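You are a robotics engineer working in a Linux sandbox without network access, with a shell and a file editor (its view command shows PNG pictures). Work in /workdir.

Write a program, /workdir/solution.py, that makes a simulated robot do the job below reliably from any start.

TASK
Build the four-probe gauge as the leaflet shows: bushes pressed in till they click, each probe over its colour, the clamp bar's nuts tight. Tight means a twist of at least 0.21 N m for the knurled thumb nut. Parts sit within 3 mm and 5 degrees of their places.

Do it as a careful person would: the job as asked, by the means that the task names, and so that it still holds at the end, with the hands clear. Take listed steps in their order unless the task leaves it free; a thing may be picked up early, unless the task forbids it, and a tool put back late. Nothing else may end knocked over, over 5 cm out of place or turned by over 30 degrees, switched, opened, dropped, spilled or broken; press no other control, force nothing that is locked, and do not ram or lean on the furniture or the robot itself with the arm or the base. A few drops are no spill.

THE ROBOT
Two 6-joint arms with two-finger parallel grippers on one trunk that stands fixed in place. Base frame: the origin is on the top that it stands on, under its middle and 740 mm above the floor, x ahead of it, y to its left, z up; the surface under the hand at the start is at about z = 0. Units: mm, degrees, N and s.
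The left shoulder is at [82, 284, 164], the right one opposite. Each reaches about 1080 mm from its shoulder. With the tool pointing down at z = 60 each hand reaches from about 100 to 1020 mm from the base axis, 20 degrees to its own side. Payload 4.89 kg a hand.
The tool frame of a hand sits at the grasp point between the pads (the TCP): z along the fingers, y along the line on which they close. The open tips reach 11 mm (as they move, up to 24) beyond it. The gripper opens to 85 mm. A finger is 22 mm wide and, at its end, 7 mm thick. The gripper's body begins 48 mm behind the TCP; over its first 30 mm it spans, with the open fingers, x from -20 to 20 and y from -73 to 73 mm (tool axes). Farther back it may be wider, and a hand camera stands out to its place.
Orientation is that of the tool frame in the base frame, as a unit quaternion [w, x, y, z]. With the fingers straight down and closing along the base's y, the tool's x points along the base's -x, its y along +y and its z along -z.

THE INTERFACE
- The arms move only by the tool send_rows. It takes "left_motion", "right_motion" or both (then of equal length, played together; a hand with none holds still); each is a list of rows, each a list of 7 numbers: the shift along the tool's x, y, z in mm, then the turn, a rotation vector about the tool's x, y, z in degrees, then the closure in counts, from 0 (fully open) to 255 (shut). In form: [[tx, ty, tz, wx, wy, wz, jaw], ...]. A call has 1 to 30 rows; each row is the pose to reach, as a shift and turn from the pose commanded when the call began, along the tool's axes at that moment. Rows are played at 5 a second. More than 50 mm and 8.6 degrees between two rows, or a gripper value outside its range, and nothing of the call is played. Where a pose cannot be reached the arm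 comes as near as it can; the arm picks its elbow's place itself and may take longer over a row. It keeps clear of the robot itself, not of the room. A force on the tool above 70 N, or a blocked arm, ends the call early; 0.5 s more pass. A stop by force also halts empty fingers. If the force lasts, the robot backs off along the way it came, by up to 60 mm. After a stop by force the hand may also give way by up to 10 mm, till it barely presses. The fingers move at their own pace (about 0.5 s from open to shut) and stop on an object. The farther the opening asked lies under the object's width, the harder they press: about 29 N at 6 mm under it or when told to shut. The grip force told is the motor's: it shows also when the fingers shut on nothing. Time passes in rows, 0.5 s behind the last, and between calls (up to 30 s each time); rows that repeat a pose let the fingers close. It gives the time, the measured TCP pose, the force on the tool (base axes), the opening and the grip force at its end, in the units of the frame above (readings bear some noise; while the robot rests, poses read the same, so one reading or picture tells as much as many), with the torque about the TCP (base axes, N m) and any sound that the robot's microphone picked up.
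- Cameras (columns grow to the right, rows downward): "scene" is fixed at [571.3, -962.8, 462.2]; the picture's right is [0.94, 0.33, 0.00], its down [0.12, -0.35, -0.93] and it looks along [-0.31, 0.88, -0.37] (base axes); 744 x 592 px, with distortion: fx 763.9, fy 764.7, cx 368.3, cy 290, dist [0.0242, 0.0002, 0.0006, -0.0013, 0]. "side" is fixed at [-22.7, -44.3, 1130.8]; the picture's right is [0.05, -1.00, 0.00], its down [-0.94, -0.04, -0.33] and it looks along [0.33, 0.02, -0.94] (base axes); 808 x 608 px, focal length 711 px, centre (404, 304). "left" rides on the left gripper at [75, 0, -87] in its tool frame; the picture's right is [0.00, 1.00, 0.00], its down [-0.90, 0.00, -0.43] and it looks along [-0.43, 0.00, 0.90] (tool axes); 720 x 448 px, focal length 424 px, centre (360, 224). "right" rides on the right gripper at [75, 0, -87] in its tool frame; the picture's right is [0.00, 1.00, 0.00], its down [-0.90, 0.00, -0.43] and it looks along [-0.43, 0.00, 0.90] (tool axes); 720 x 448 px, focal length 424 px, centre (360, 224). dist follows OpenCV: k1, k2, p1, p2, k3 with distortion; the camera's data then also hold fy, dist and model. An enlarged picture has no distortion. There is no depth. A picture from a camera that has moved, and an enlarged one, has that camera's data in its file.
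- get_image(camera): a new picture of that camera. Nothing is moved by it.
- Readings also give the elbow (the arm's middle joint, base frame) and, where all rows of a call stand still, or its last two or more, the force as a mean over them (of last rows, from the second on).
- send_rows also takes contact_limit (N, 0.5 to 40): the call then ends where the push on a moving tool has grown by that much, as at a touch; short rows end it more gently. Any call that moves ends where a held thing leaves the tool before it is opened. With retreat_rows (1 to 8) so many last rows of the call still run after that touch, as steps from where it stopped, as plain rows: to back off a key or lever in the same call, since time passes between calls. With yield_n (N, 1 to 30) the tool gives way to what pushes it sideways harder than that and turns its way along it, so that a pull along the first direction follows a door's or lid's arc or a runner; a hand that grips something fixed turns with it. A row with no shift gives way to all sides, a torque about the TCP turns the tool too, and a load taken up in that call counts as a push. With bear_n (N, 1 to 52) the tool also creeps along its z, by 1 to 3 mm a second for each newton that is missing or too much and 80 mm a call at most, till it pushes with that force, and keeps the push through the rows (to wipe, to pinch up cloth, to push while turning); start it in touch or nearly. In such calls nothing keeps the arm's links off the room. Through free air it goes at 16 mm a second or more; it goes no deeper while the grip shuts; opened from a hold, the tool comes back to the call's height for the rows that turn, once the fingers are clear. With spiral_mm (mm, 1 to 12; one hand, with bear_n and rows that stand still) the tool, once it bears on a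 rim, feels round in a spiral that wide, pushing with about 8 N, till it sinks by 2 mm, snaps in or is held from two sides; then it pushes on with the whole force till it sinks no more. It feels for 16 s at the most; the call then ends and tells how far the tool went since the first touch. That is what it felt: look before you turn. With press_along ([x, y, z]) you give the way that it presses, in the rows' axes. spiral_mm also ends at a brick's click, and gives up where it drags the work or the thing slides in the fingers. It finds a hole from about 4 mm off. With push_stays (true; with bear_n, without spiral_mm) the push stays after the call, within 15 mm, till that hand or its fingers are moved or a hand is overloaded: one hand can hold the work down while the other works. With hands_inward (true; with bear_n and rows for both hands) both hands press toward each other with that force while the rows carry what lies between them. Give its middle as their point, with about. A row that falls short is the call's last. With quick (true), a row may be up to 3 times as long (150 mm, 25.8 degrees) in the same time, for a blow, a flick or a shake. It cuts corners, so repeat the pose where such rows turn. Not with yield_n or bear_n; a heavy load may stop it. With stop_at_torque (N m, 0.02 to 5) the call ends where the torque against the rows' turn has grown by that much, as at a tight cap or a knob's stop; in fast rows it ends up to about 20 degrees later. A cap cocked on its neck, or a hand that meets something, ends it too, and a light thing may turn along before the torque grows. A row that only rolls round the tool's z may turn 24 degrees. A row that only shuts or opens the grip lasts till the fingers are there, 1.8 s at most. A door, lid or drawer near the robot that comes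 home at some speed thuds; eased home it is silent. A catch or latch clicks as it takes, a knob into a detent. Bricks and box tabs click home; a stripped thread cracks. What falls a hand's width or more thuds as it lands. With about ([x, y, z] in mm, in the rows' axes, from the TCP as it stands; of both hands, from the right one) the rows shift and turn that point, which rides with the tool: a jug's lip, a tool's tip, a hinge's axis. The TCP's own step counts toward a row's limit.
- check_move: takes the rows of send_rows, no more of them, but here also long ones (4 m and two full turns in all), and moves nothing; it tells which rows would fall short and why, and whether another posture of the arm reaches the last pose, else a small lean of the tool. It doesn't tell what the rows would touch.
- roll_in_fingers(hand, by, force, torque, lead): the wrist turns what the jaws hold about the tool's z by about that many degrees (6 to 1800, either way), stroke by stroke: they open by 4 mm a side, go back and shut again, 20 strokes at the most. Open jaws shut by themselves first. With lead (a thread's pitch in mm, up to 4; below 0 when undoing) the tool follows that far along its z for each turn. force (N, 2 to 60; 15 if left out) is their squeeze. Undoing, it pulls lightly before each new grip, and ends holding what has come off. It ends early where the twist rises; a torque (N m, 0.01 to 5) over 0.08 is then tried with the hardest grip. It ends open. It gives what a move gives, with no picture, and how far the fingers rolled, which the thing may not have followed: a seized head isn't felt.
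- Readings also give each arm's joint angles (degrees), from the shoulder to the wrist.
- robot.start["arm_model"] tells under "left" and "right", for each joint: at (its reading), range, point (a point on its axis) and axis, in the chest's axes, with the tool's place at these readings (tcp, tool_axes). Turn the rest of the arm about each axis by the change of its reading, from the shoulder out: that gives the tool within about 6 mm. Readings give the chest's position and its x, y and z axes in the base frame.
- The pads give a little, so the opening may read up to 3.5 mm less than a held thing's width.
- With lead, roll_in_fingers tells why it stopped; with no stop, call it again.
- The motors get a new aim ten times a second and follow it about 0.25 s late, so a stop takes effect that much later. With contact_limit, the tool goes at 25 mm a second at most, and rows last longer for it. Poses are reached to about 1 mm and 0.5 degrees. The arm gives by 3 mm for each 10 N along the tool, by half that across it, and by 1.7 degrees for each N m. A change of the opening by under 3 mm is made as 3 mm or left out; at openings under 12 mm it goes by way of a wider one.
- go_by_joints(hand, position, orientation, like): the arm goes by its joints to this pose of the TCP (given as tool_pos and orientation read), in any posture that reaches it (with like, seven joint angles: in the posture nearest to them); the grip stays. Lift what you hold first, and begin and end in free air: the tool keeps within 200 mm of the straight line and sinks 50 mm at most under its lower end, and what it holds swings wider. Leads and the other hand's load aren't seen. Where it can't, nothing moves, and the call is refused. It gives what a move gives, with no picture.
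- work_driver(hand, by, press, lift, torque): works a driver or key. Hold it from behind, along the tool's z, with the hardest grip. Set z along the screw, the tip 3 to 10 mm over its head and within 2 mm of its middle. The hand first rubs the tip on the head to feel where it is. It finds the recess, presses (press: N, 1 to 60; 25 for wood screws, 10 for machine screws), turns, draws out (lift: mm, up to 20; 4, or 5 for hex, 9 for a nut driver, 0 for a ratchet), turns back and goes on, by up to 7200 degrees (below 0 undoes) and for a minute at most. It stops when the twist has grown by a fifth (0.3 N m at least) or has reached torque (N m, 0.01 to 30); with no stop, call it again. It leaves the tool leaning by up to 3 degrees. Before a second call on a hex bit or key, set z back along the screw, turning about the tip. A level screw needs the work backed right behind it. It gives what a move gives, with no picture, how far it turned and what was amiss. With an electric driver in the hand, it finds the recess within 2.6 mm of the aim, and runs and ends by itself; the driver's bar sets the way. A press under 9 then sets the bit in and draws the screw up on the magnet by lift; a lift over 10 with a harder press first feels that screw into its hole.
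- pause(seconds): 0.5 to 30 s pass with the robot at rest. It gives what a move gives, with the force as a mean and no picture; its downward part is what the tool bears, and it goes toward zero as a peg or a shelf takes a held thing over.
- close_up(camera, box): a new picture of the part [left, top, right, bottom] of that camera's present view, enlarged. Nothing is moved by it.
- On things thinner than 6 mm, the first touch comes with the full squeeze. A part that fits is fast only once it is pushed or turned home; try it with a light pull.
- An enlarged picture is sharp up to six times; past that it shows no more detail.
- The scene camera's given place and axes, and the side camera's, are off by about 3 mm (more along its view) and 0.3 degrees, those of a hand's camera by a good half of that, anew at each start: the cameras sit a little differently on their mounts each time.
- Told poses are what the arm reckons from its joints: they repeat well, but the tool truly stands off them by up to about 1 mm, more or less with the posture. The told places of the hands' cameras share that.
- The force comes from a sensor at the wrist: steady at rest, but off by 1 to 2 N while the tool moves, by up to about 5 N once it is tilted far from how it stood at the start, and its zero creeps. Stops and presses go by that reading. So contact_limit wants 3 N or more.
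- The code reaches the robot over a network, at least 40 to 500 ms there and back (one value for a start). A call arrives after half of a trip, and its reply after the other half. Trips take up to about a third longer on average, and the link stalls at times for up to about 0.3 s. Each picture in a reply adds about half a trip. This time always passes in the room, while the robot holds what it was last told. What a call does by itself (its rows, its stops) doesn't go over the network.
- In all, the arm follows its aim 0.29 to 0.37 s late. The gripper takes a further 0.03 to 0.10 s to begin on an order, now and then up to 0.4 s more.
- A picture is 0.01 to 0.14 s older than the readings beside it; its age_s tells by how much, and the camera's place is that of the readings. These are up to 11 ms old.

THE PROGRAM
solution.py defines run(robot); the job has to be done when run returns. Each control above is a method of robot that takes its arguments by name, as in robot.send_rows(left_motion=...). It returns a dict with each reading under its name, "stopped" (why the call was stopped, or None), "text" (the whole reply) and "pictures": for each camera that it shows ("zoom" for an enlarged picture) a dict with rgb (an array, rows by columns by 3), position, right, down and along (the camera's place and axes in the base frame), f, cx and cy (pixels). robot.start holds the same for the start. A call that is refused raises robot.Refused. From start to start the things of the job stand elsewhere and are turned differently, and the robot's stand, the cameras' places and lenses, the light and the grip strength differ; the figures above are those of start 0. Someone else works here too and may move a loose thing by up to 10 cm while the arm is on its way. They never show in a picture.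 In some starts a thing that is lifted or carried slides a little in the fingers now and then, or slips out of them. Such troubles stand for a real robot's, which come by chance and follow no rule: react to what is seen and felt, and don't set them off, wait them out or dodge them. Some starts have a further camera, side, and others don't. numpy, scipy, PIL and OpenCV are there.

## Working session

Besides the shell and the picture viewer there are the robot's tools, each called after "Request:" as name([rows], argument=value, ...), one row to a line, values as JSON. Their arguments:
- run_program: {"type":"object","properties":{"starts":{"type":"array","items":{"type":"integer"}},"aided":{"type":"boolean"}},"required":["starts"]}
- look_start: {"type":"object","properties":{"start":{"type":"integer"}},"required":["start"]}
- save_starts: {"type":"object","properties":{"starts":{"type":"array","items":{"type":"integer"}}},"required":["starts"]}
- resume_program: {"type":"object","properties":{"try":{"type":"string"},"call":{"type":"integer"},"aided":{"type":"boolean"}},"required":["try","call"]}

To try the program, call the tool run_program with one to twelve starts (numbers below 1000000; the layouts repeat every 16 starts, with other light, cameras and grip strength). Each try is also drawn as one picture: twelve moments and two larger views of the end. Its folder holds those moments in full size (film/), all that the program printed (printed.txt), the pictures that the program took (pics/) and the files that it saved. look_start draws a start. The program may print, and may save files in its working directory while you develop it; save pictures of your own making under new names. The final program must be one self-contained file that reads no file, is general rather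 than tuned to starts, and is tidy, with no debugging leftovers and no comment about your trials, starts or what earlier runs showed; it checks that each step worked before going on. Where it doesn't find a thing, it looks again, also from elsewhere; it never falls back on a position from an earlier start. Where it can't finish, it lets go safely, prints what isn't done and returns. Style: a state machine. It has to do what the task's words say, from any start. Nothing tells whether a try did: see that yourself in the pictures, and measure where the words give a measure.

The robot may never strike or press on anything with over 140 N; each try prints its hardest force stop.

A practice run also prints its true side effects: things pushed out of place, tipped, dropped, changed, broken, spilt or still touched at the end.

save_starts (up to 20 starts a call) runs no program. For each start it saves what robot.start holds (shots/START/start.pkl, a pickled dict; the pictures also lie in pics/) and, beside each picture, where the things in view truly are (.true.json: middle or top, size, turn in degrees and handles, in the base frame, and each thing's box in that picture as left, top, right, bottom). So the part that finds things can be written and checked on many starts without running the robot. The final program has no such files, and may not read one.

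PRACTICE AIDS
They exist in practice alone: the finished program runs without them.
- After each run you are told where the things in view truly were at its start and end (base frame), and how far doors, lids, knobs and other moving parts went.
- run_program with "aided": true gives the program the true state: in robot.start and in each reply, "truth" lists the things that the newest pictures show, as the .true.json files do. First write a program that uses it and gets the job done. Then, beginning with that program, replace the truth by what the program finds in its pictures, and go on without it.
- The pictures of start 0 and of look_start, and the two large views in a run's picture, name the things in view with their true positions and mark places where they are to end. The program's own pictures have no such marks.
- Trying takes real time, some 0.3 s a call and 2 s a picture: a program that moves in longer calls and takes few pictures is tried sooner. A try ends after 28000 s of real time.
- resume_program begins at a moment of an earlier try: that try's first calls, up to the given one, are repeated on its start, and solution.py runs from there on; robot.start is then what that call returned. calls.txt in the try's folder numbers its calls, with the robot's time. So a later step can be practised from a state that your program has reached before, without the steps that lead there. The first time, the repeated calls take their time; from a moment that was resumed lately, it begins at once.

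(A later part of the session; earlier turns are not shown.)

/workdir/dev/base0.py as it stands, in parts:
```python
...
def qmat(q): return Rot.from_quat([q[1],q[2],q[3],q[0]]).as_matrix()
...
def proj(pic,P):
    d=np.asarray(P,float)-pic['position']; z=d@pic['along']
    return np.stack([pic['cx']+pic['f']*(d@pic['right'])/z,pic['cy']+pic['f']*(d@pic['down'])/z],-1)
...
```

View /workdir/v/a.png

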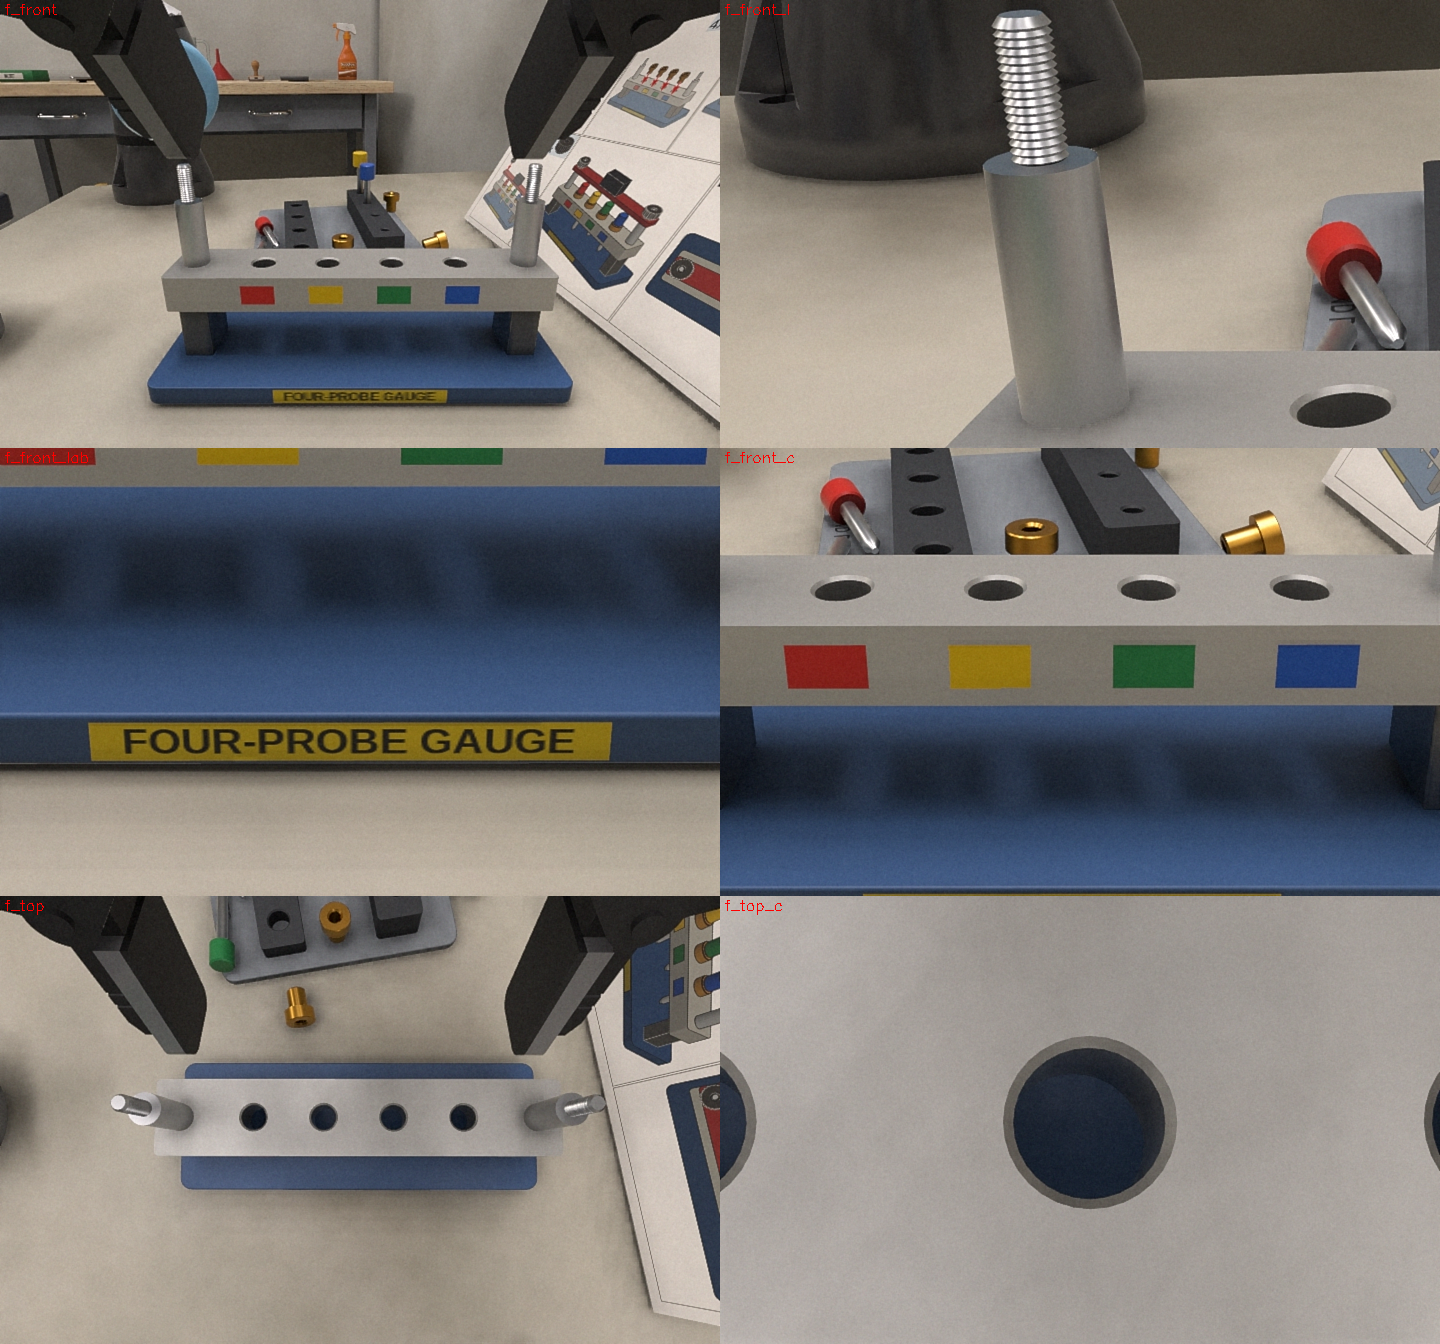

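View /workdir/v/b.png

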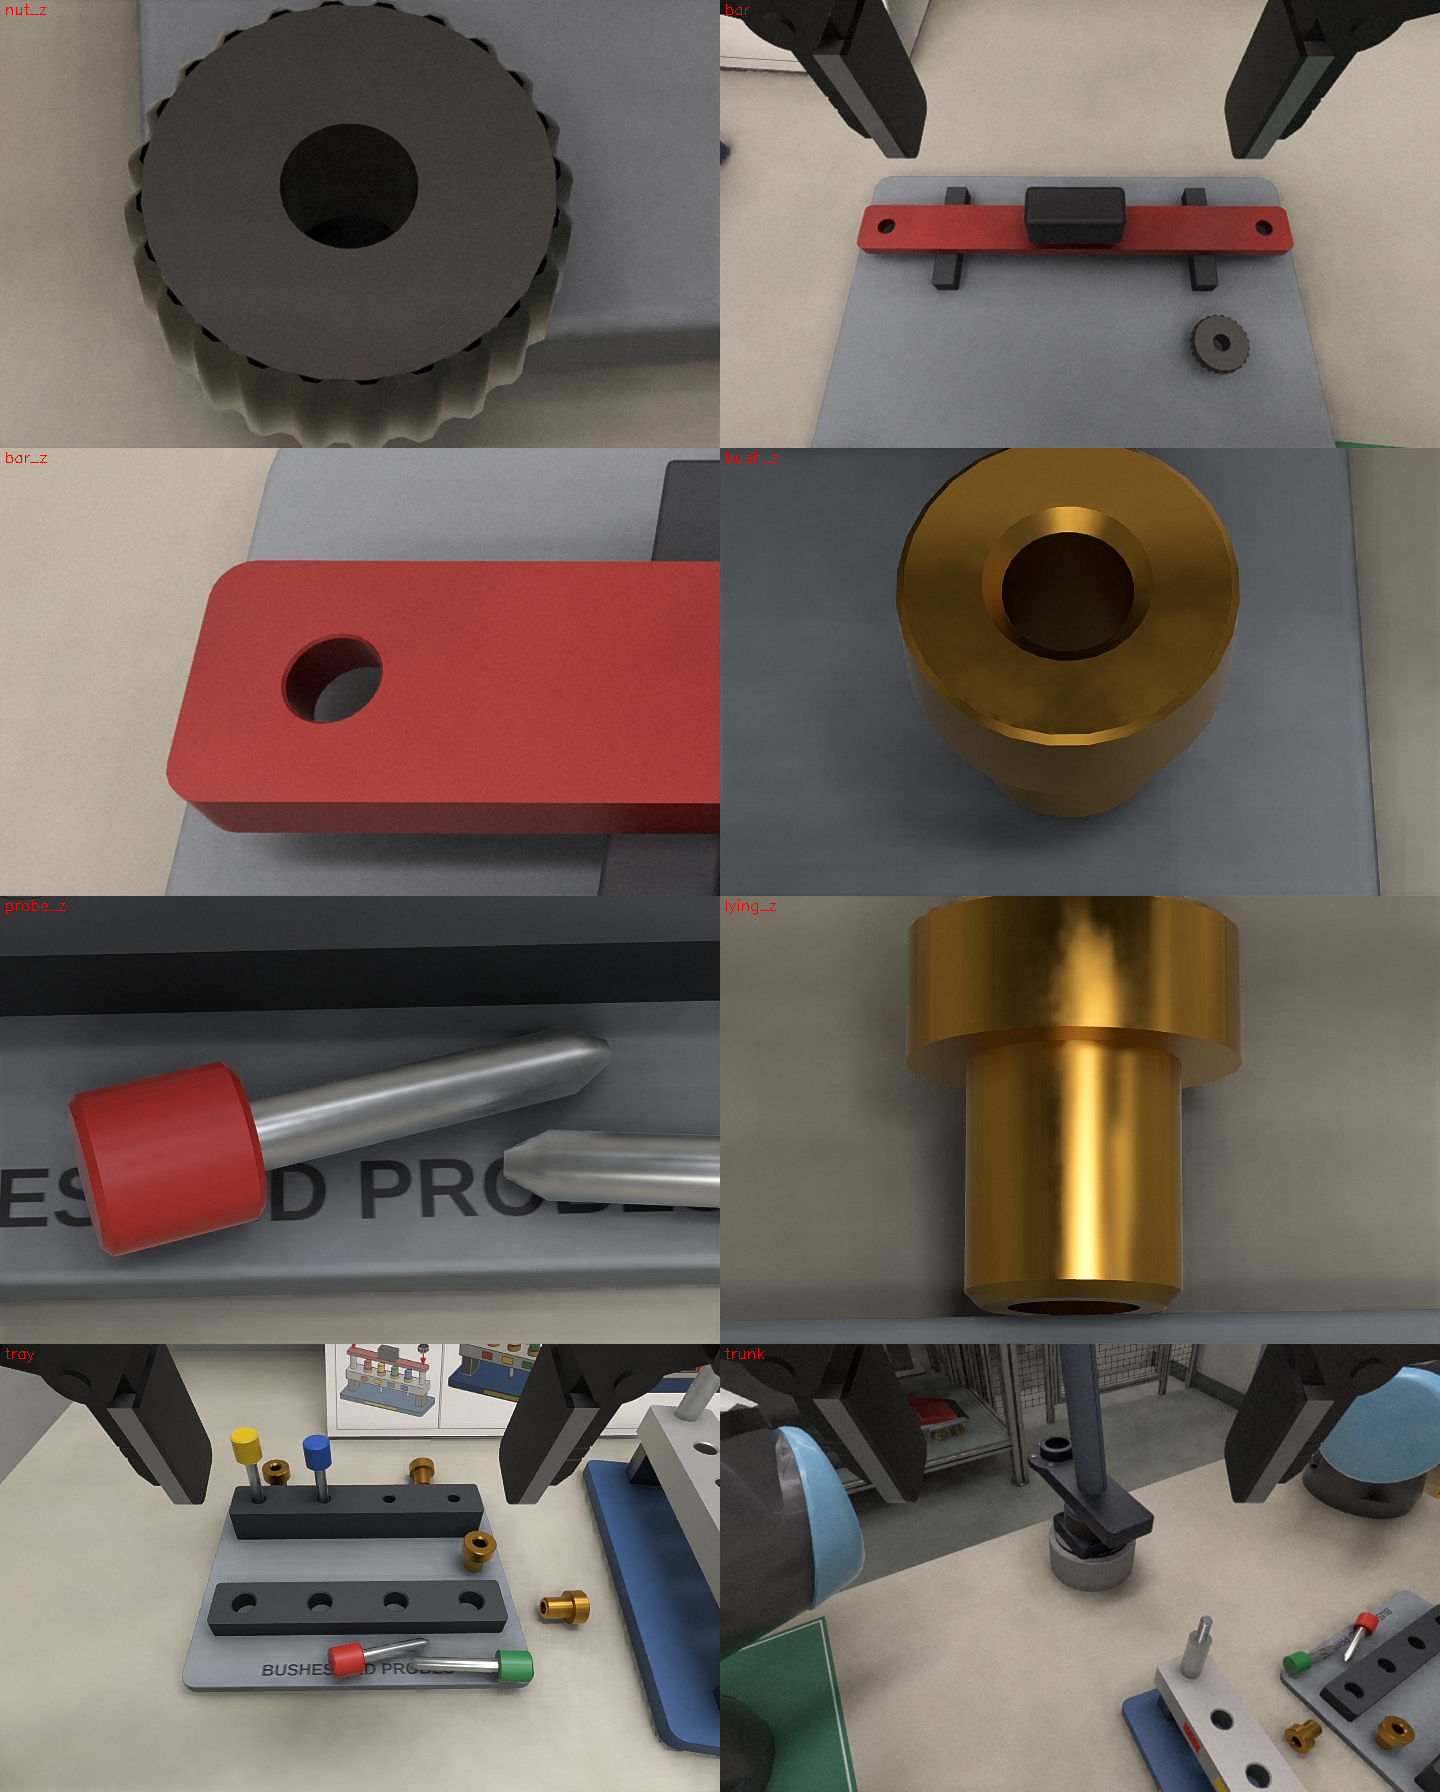

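View /workdir/v/c.png

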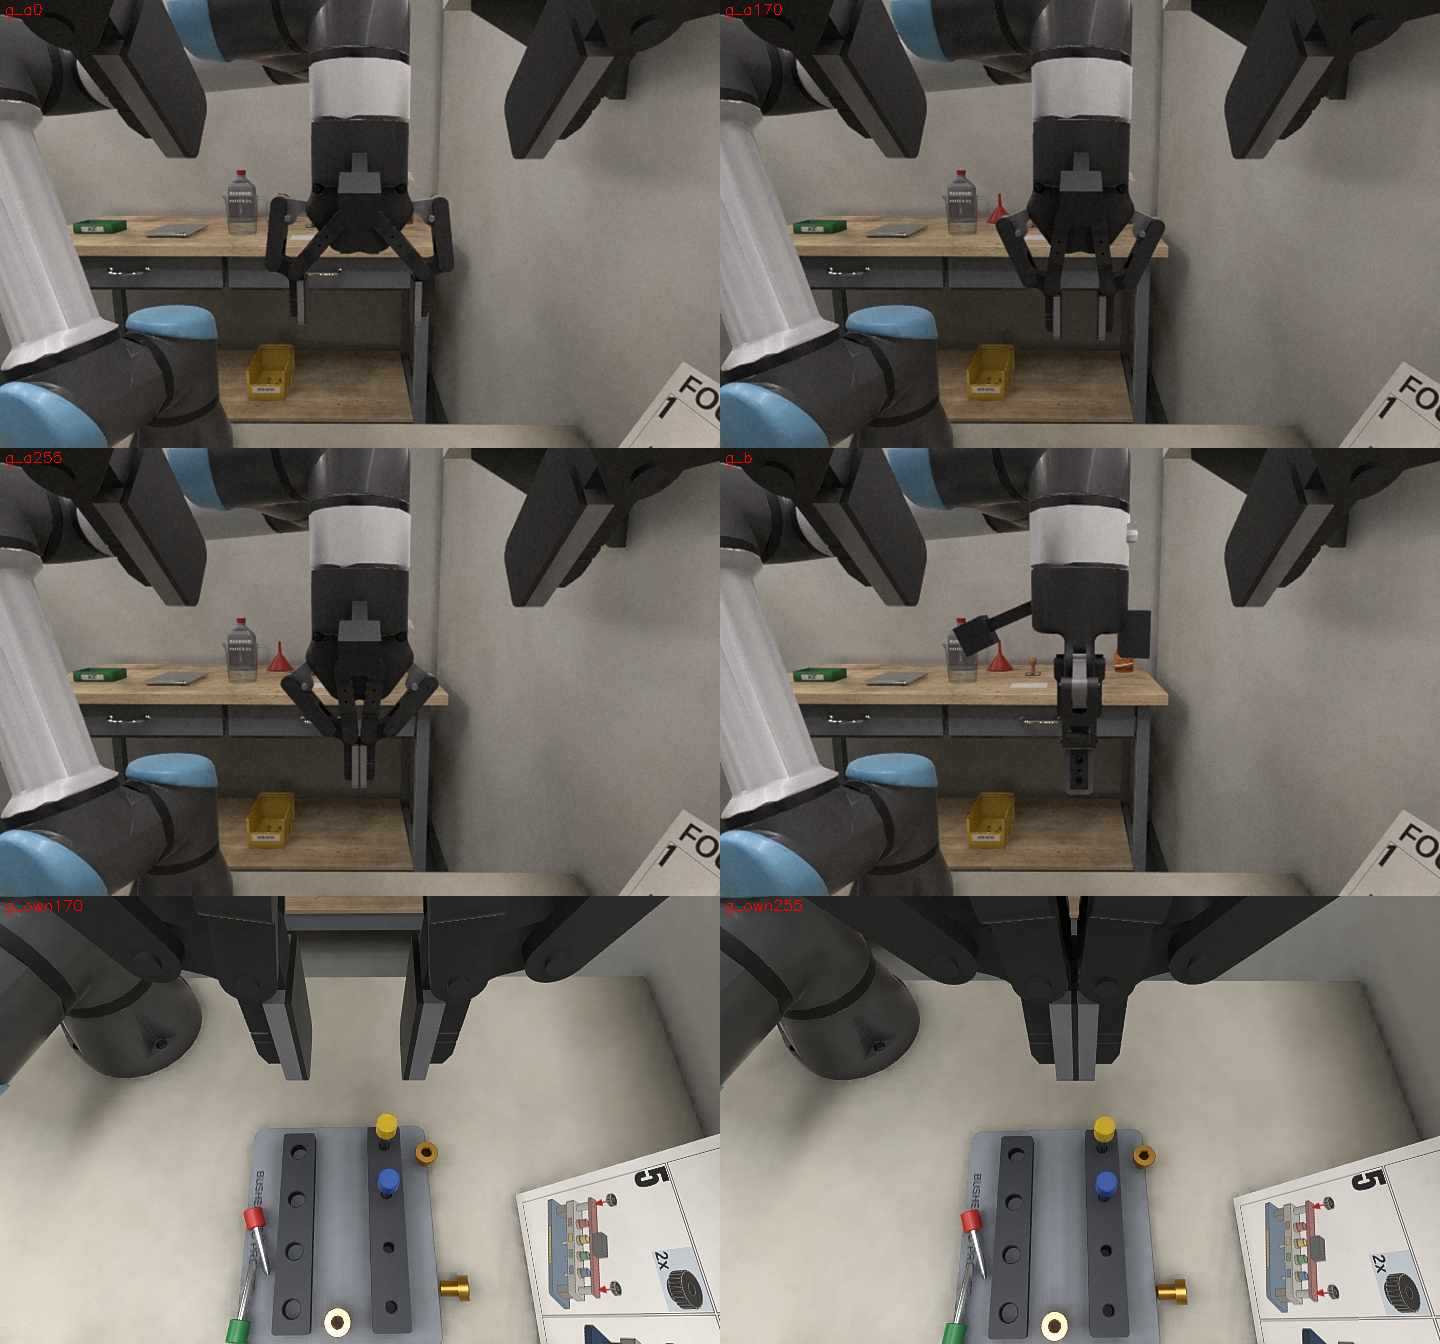

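```bash
cd /workdir; cat > dev/meas.py <<'EOF'
import numpy as np, cv2, pickle
exec(open('/workdir/dev/base0.py').read())
np.set_printoptions(precision=2,suppress=True,linewidth=160)
def load(f):
    d=pickle.load(open(f+'.pkl','rb')); d['rgb']=cv2.imread(f+'.png')[:,:,::-1].copy(); return d
def rect(pic,o,ex,ey,xr,yr,s,grid=10):
    xs=np.arange(xr[0],xr[1],1/s); ys=np.arange(yr[1],yr[0],-1/s)
    X,Y=np.meshgrid(xs,ys); P=np.asarray(o,float)+X[...,None]*np.asarray(ex,float)+Y[...,None]*np.asarray(ey,float)
    uv=proj(pic,P).astype(np.float32)-.5
    im=cv2.remap(pic['rgb'],uv[...,0],uv[...,1],cv2.INTER_CUBIC)[:,:,::-1].copy()
    im=(255*(im/255.)**.7).astype(np.uint8)
    ov=im.copy()
    for x in np.arange(np.ceil(xr[0]/grid)*grid,xr[1],grid):
        u=int(round((x-xr[0])*s)); cv2.line(ov,(u,0),(u,im.shape[0]),(0,255,0) if x else (0,0,255),1)
    for y in np.arange(np.ceil(yr[0]/grid)*grid,yr[1],grid):
        v=int(round((yr[1]-y)*s)); cv2.line(ov,(0,v),(im.shape[1],v),(0,255,0) if y else (0,0,255),1)
    im=cv2.addWeighted(im,.7,ov,.3,0)
    for x in np.arange(np.ceil(xr[0]/grid)*grid,xr[1],grid): cv2.putText(im,str(int(x)),(int((x-xr[0])*s)+1,10),0,.33,(255,0,255),1)
    for y in np.arange(np.ceil(yr[0]/grid)*grid,yr[1],grid): cv2.putText(im,str(int(y)),(1,int((yr[1]-y)*s)-1),0,.33,(255,0,255),1)
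    return im
def stack(ims,h=False):
    if h:
        H=max(i.shape[0] for i in ims); return np.hstack([np.pad(i,((0,H-i.shape[0]),(0,4),(0,0))) for i in ims])
    W=max(i.shape[1] for i in ims); return np.vstack([np.pad(i,((0,4),(0,W-i.shape[1]),(0,0))) for i in ims])
EOF
cat > /tmp/a.py <<'EOF'
exec(open('/workdir/dev/meas.py').read())
D='runs/003_start13/'
a=np.radians(-9); ex=np.array([np.cos(a),np.sin(a),0]); ey=np.array([-ex[1],ex[0],0]); ez=np.array([0,0,1.]); o=np.array([305,-53,0.])
t=load(D+'f_top'); f=load(D+'f_front')
cv2.imwrite('v/a.png',stack([rect(t,o+12*ez,ex,ey,(-135,135),(-50,50),4),rect(t,o+70*ez,ex,ey,(-135,135),(-30,30),4),rect(f,o,ex,ez,(-135,135),(50,140),4),rect(f,o-22*ey,ex,ez,(-135,135),(0,80),4)]))
EOF
python3 /tmp/a.py
```

```text
(no output)
```

View /workdir/v/a.png

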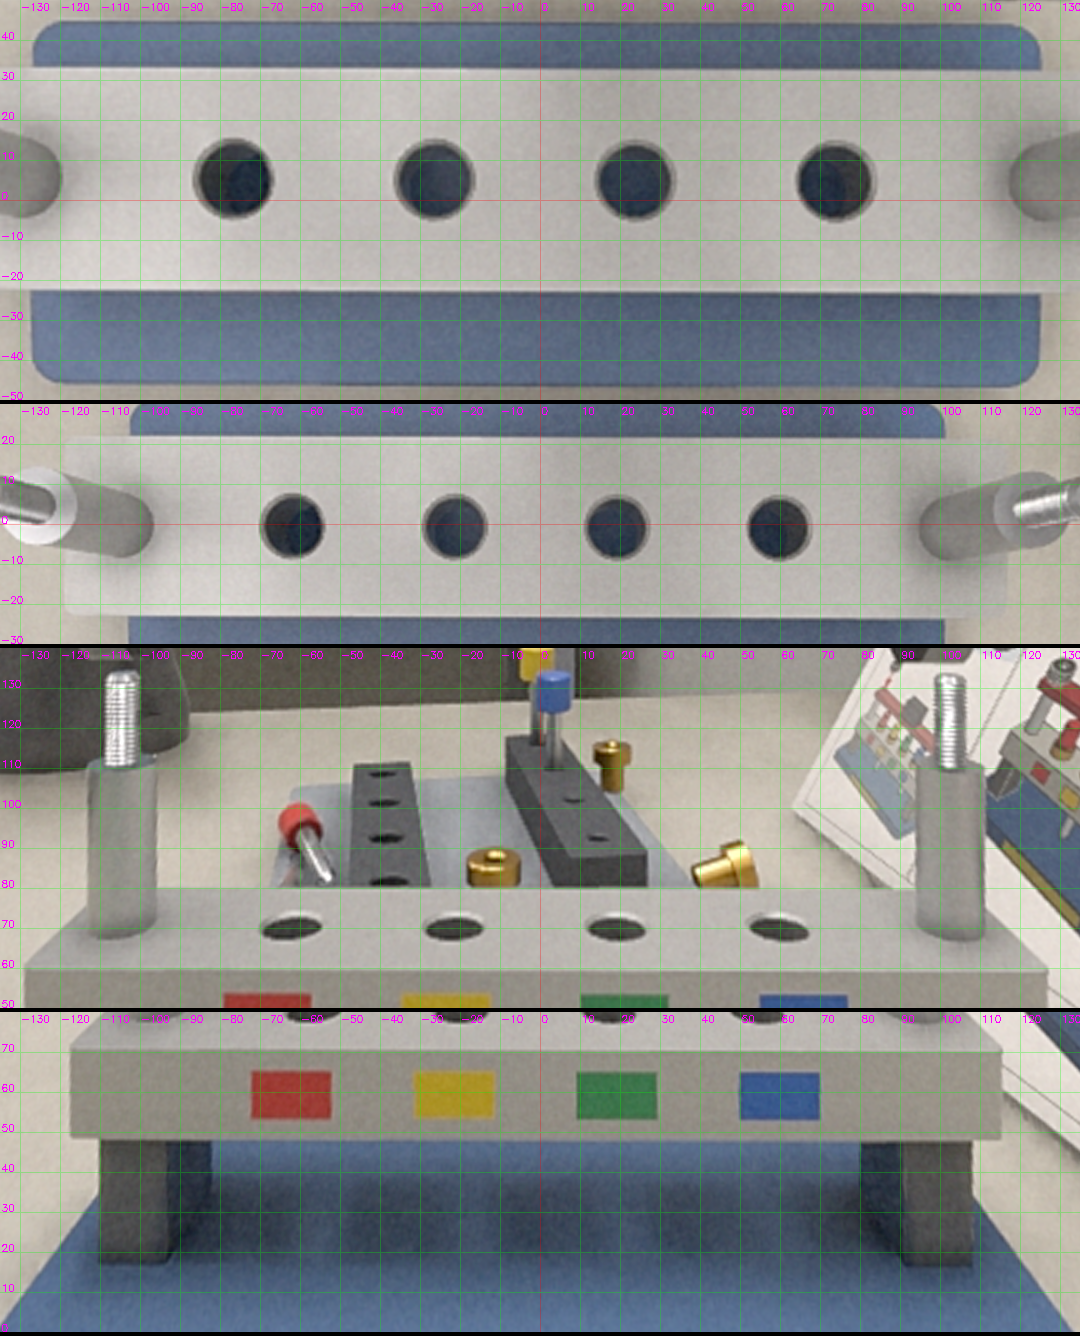

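```bash
cd /workdir; cat > /tmp/a.py <<'EOF'
exec(open('/workdir/dev/meas.py').read())
D='runs/003_start13/'
ez=np.array([0,0,1.])
def fr(a): a=np.radians(a); ex=np.array([np.cos(a),np.sin(a),0]); return ex,np.array([-ex[1],ex[0],0])
ex,ey=fr(-89); o=np.array([310,175,0.])
t=load(D+'g_own255'); t2=load(D+'tray')
A=stack([rect(t,o+8*ez,ex,ey,(-115,115),(-100,100),3),rect(t2,o+8*ez,ex,ey,(-115,115),(-100,100),3)],1)
B=stack([rect(t,o+34*ez,ex,ey,(-115,115),(20,70),3),rect(t2,o+34*ez,ex,ey,(-115,115),(20,70),3)],1)
C=stack([rect(t,o+22*ez,ex,ey,(-115,115),(-70,-10),3),rect(t2,o+22*ez,ex,ey,(-115,115),(-70,-10),3)],1)
ex,ey=fr(-85); o=np.array([325,-355,0.]); t=load(D+'bar')
E=stack([rect(t,o+8*ez,ex,ey,(-135,135),(-20,100),2.5),rect(t,o+28*ez,ex,ey,(-135,135),(-20,100),2.5)],1)
cv2.imwrite('v/a.png',stack([A,B,C,E]))
g=[load(D+n) for n in ['g_a0','g_a170','g_a255','g_b']]
ims=[]
for k,p in enumerate(g):
    o=np.array(p['read']['left_tool_pos']); R=qmat(p['read']['left_orientation'])
    ims.append(rect(p,o,R[:,1] if k<3 else R[:,0],-R[:,2],(-80,80) if k<3 else (-70,110),(-30,200),3.2))
cv2.imwrite('v/b.png',stack([stack(ims[:2],1),stack(ims[2:],1)]))
EOF
python3 /tmp/a.py
```

```text
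(no output)
```

View /workdir/v/a.png

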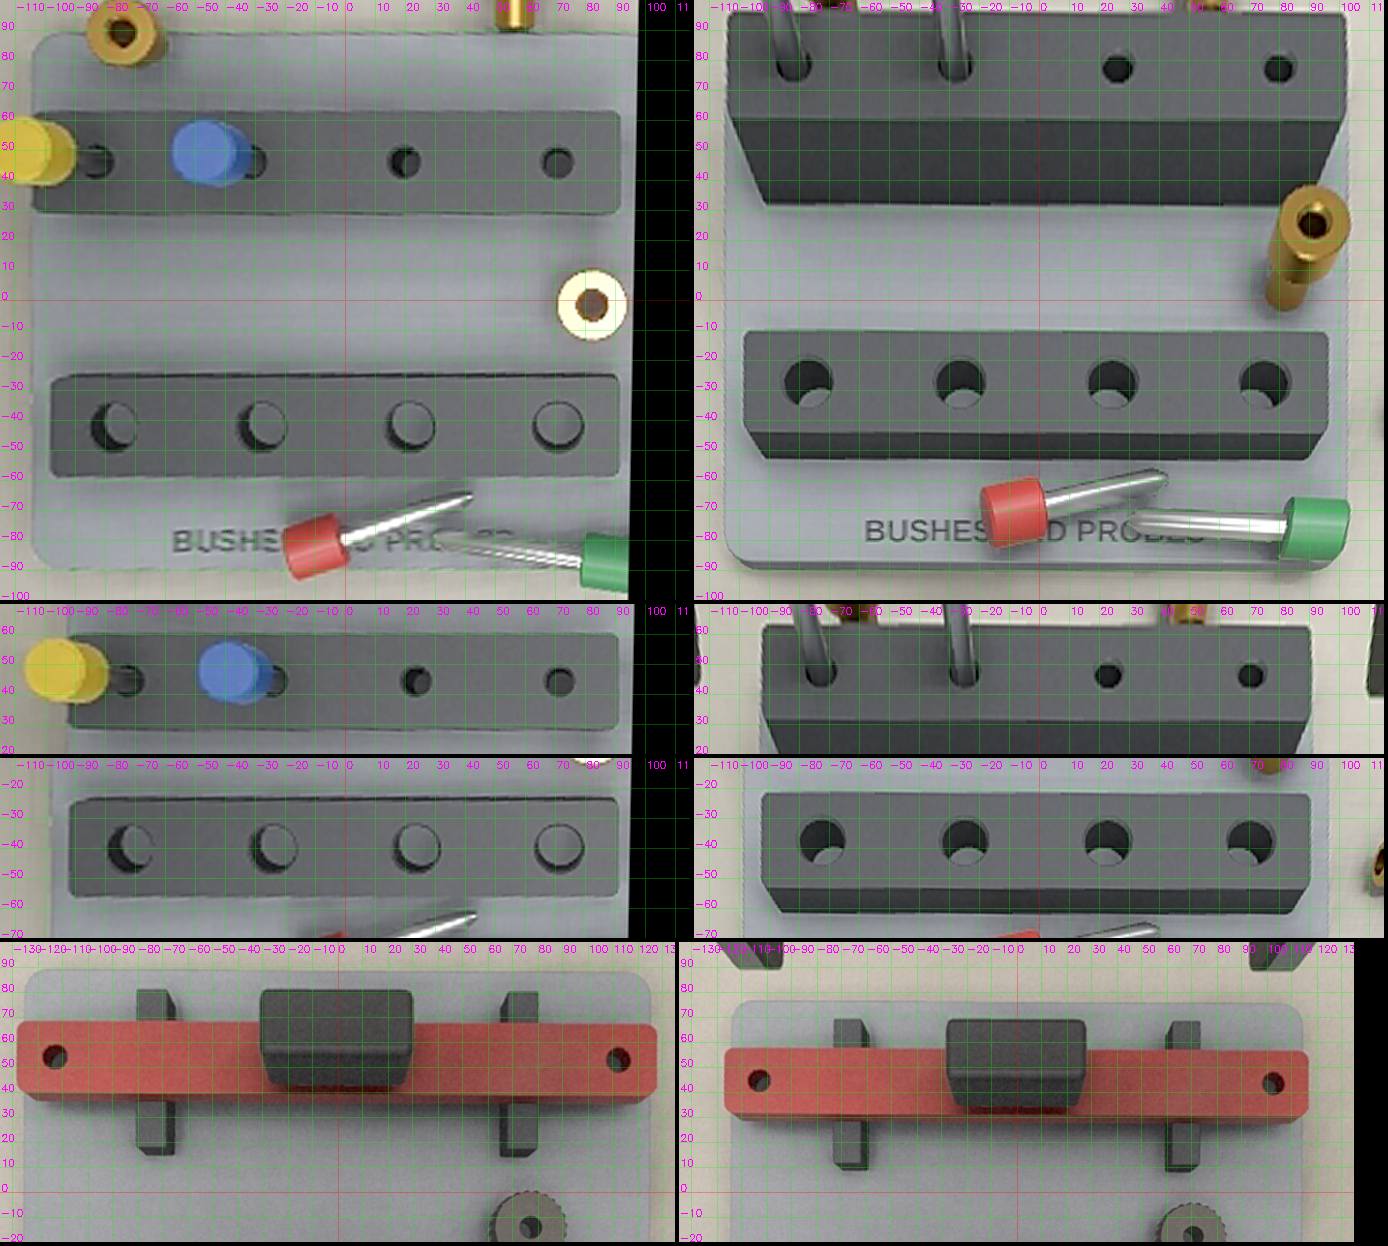

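View /workdir/v/b.png

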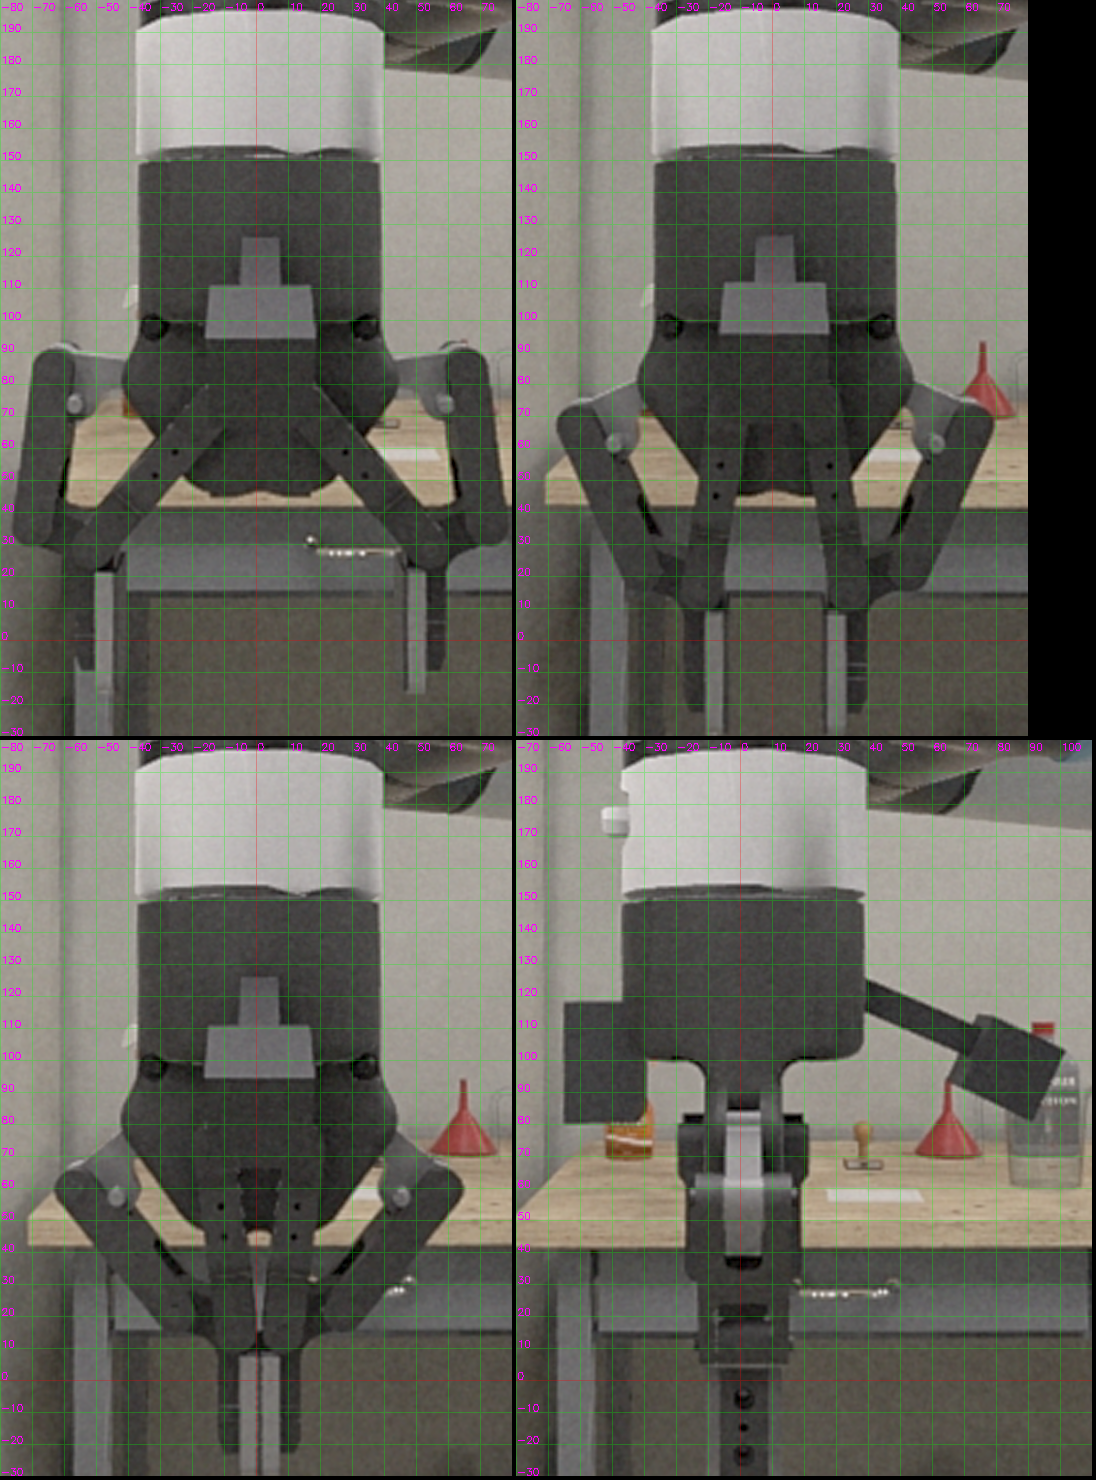

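```bash
cd /workdir; cat > /tmp/a.py <<'EOF'
exec(open('/workdir/dev/meas.py').read())
for i in range(16):
    s=pickle.load(open(f'shots/{i}/start.pkl','rb'))
    for h in ['left','right']:
        p=s['pictures'][h]; R=qmat(s[h+'_orientation']); o=np.array(s[h+'_tool_pos'])
        print(i,h,R.T@(p['position']-o),R.T@p['along'],p['f'],p['cx'],p['cy'],p.get('dist'),p['rgb'].shape,np.round(s[h+'_orientation'],2), np.median(p['rgb'].reshape(-1,3),0))
D='runs/003_start13/'
ez=np.array([0,0,1.]); X=np.array([1.,0,0]); Y=np.array([0,1.,0])
ims=[]
p=load(D+'lying_z'); ims.append(rect(p,[415,120,10],Y*-1,X*np.sin(np.radians(76))+ez*np.cos(np.radians(76)),(-16,16),(-16,16),14,2))
p=load(D+'bush_z'); ims.append(rect(p,[311,92,33],-Y,X,(-16,16),(-16,16),14,2))
p=load(D+'nut_z'); ims.append(rect(p,[231,-252,23],-Y,X,(-16,16),(-16,16),14,2))
p=load(D+'probe_z'); a=np.radians(-71); e=np.array([np.cos(a),np.sin(a),0]); e2=np.cross(ez,e); e=e*np.sin(np.radians(83))-ez*np.cos(np.radians(83))
im2=rect(p,[237,160,15],e,e2,(-38,38),(-12,12),14,2)
p=load(D+'f_top_c'); im3=rect(p,[305+19.7,-53-3.1,70],-Y,X,(-11,11),(-11,11),14,2)
p=load(D+'bar_z'); im4=rect(p,[361,-250,28],-Y,X,(-16,16),(-16,16),14,2)
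p=load(D+'f_front_l');a=np.radians(-9); ex=np.array([np.cos(a),np.sin(a),0]); im5=rect(p,np.array([305,-53,120])-104.6*ex,ex,ez,(-12,12),(-16,16),14,2)
cv2.imwrite('v/a.png',stack([stack(ims,1),im2,stack([im3,im4,im5],1)]))
EOF
python3 /tmp/a.py
```

```text
0 left [ 74.08  -0.18 -87.55] [-0.43  0.    0.9 ] 424.1 360.0 224.0 None (448, 720, 3) [-0.  0.  1. -0.] [115. 113. 108.]
0 right [ 74.6  -0.5 -86.3] [-0.43  0.    0.9 ] 424.1 360.0 224.0 None (448, 720, 3) [0. 0. 1. 0.] [167. 164. 159.]
1 left [ 76.1   -0.05 -87.4 ] [-0.43 -0.    0.9 ] 424.1 360.0 224.0 None (448, 720, 3) [ 0. -0.  1.  0.] [124. 119. 111.]
1 right [ 75.5   0.6 -86.6] [-0.43 -0.    0.9 ] 424.1 360.0 224.0 None (448, 720, 3) [0. 0. 1. 0.] [181. 173. 161.]
2 left [ 74.3  -0.2 -87.6] [-0.43 -0.    0.9 ] 424.1 360.0 224.0 None (448, 720, 3) [0. 0. 1. 0.] [153. 157. 157.]
2 right [ 75.    -0.98 -86.3 ] [-0.43 -0.    0.9 ] 424.1 360.0 224.0 None (448, 720, 3) [0. 0. 1. 0.] [172. 170. 162.]
3 left [ 75.4   -0.43 -87.4 ] [-0.43 -0.    0.9 ] 424.1 360.0 224.0 None (448, 720, 3) [0. 0. 1. 0.] [136. 131. 117.]
3 right [ 75.33   0.52 -87.05] [-0.43 -0.    0.9 ] 424.1 360.0 224.0 None (448, 720, 3) [0. 0. 1. 0.] [168. 163. 149.]
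4 left [ 74.2  -0.2 -87.6] [-0.43 -0.    0.9 ] 424.1 360.0 224.0 None (448, 720, 3) [0. 0. 1. 0.] [110. 107. 101.]
4 right [ 74.97  -0.9  -86.45] [-0.43 -0.    0.9 ] 424.1 360.0 224.0 None (448, 720, 3) [-0.  0.  1.  0.] [141. 140. 136.]
5 left [ 75.7   0.2 -87.2] [-0.43  0.    0.9 ] 424.1 360.0 224.0 None (448, 720, 3) [0. 0. 1. 0.] [163. 147. 123.]
5 right [ 75.5   0.7 -86.7] [-0.43  0.    0.9 ] 424.1 360.0 224.0 None (448, 720, 3) [0. 0. 1. 0.] [186. 165. 141.]
6 left [ 75.37   1.05 -87.55] [-0.43 -0.    0.9 ] 424.1 360.0 224.0 None (448, 720, 3) [-0. -0.  1.  0.] [120. 120. 112.]
6 right [ 74.1   0.5 -86.6] [-0.43 -0.    0.9 ] 424.1 360.0 224.0 None (448, 720, 3) [ 0. -0.  1.  0.] [147. 145. 140.]
7 left [ 74.13   0.2  -87.55] [-0.43 -0.    0.9 ] 424.1 360.0 224.0 None (448, 720, 3) [0. 0. 1. 0.] [143. 143. 139.]
7 right [ 74.5  -0.2 -86.7] [-0.43 -0.    0.9 ] 424.1 360.0 224.0 None (448, 720, 3) [0. 0. 1. 0.] [147. 144. 131.]
8 left [ 74.4   0.1 -87.6] [-0.43 -0.    0.9 ] 424.1 360.0 224.0 None (448, 720, 3) [0. 0. 1. 0.] [110. 113. 111.]
8 right [ 74.9  -0.5 -86.7] [-0.43 -0.    0.9 ] 424.1 360.0 224.0 None (448, 720, 3) [0. 0. 1. 0.] [138. 135. 130.]
9 left [ 74.6  -0.5 -87.4] [-0.43 -0.    0.9 ] 424.1 360.0 224.0 None (448, 720, 3) [0. 0. 1. 0.] [116. 119. 114.]
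9 right [ 74.93  -0.88 -86.65] [-0.43  0.    0.9 ] 424.1 360.0 224.0 None (448, 720, 3) [0. 0. 1. 0.] [139. 137. 127.]
10 left [ 75.8  -0.5 -87.5] [-0.43 -0.    0.9 ] 424.1 360.0 224.0 None (448, 720, 3) [0. 0. 1. 0.] [127. 122. 112.]
10 right [ 75.73   0.65 -86.55] [-0.43 -0.    0.9 ] 424.1 360.0 224.0 None (448, 720, 3) [ 0. -0.  1.  0.] [177. 173. 159.]
11 left [ 75.48  -1.   -87.65] [-0.43 -0.    0.9 ] 424.1 360.0 224.0 None (448, 720, 3) [-0.  0.  1.  0.] [116. 119. 115.]
11 right [ 75.9   0.  -86.3] [-0.43 -0.    0.9 ] 424.1 360.0 224.0 None (448, 720, 3) [0. 0. 1. 0.] [138. 139. 131.]
12 left [ 75.8   -0.88 -87.8 ] [-0.43  0.    0.9 ] 424.1 360.0 224.0 None (448, 720, 3) [ 0.  0.  1. -0.] [125. 132. 130.]
12 right [ 75.6  -0.1 -86.6] [-0.43  0.    0.9 ] 424.1 360.0 224.0 None (448, 720, 3) [0. 0. 1. 0.] [129. 130. 131.]
13 left [ 74.5  -0.7 -87.6] [-0.43  0.    0.9 ] 424.1 360.0 224.0 None (448, 720, 3) [0. 0. 1. 0.] [118. 116. 108.]
13 right [ 75.4  -0.9 -86.5] [-0.43  0.    0.9 ] 424.1 360.0 224.0 None (448, 720, 3) [0. 0. 1. 0.] [139. 131. 120.]
14 left [ 75.57   0.35 -86.75] [-0.43  0.    0.9 ] 424.1 360.0 224.0 None (448, 720, 3) [-0. -0.  1.  0.] [140. 129. 114.]
14 right [ 74.5  -0.3 -86.7] [-0.43  0.    0.9 ] 424.1 360.0 224.0 None (448, 720, 3) [0. 0. 1. 0.] [181. 172. 160.]
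15 left [ 75.2  -0.8 -87.5] [-0.43 -0.    0.9 ] 424.1 360.0 224.0 None (448, 720, 3) [0. 0. 1. 0.] [166. 166. 155.]
15 right [ 75.9   0.3 -86.5] [-0.43 -0.    0.9 ] 424.1 360.0 224.0 None (448, 720, 3) [0. 0. 1. 0.] [180. 184. 175.]
```

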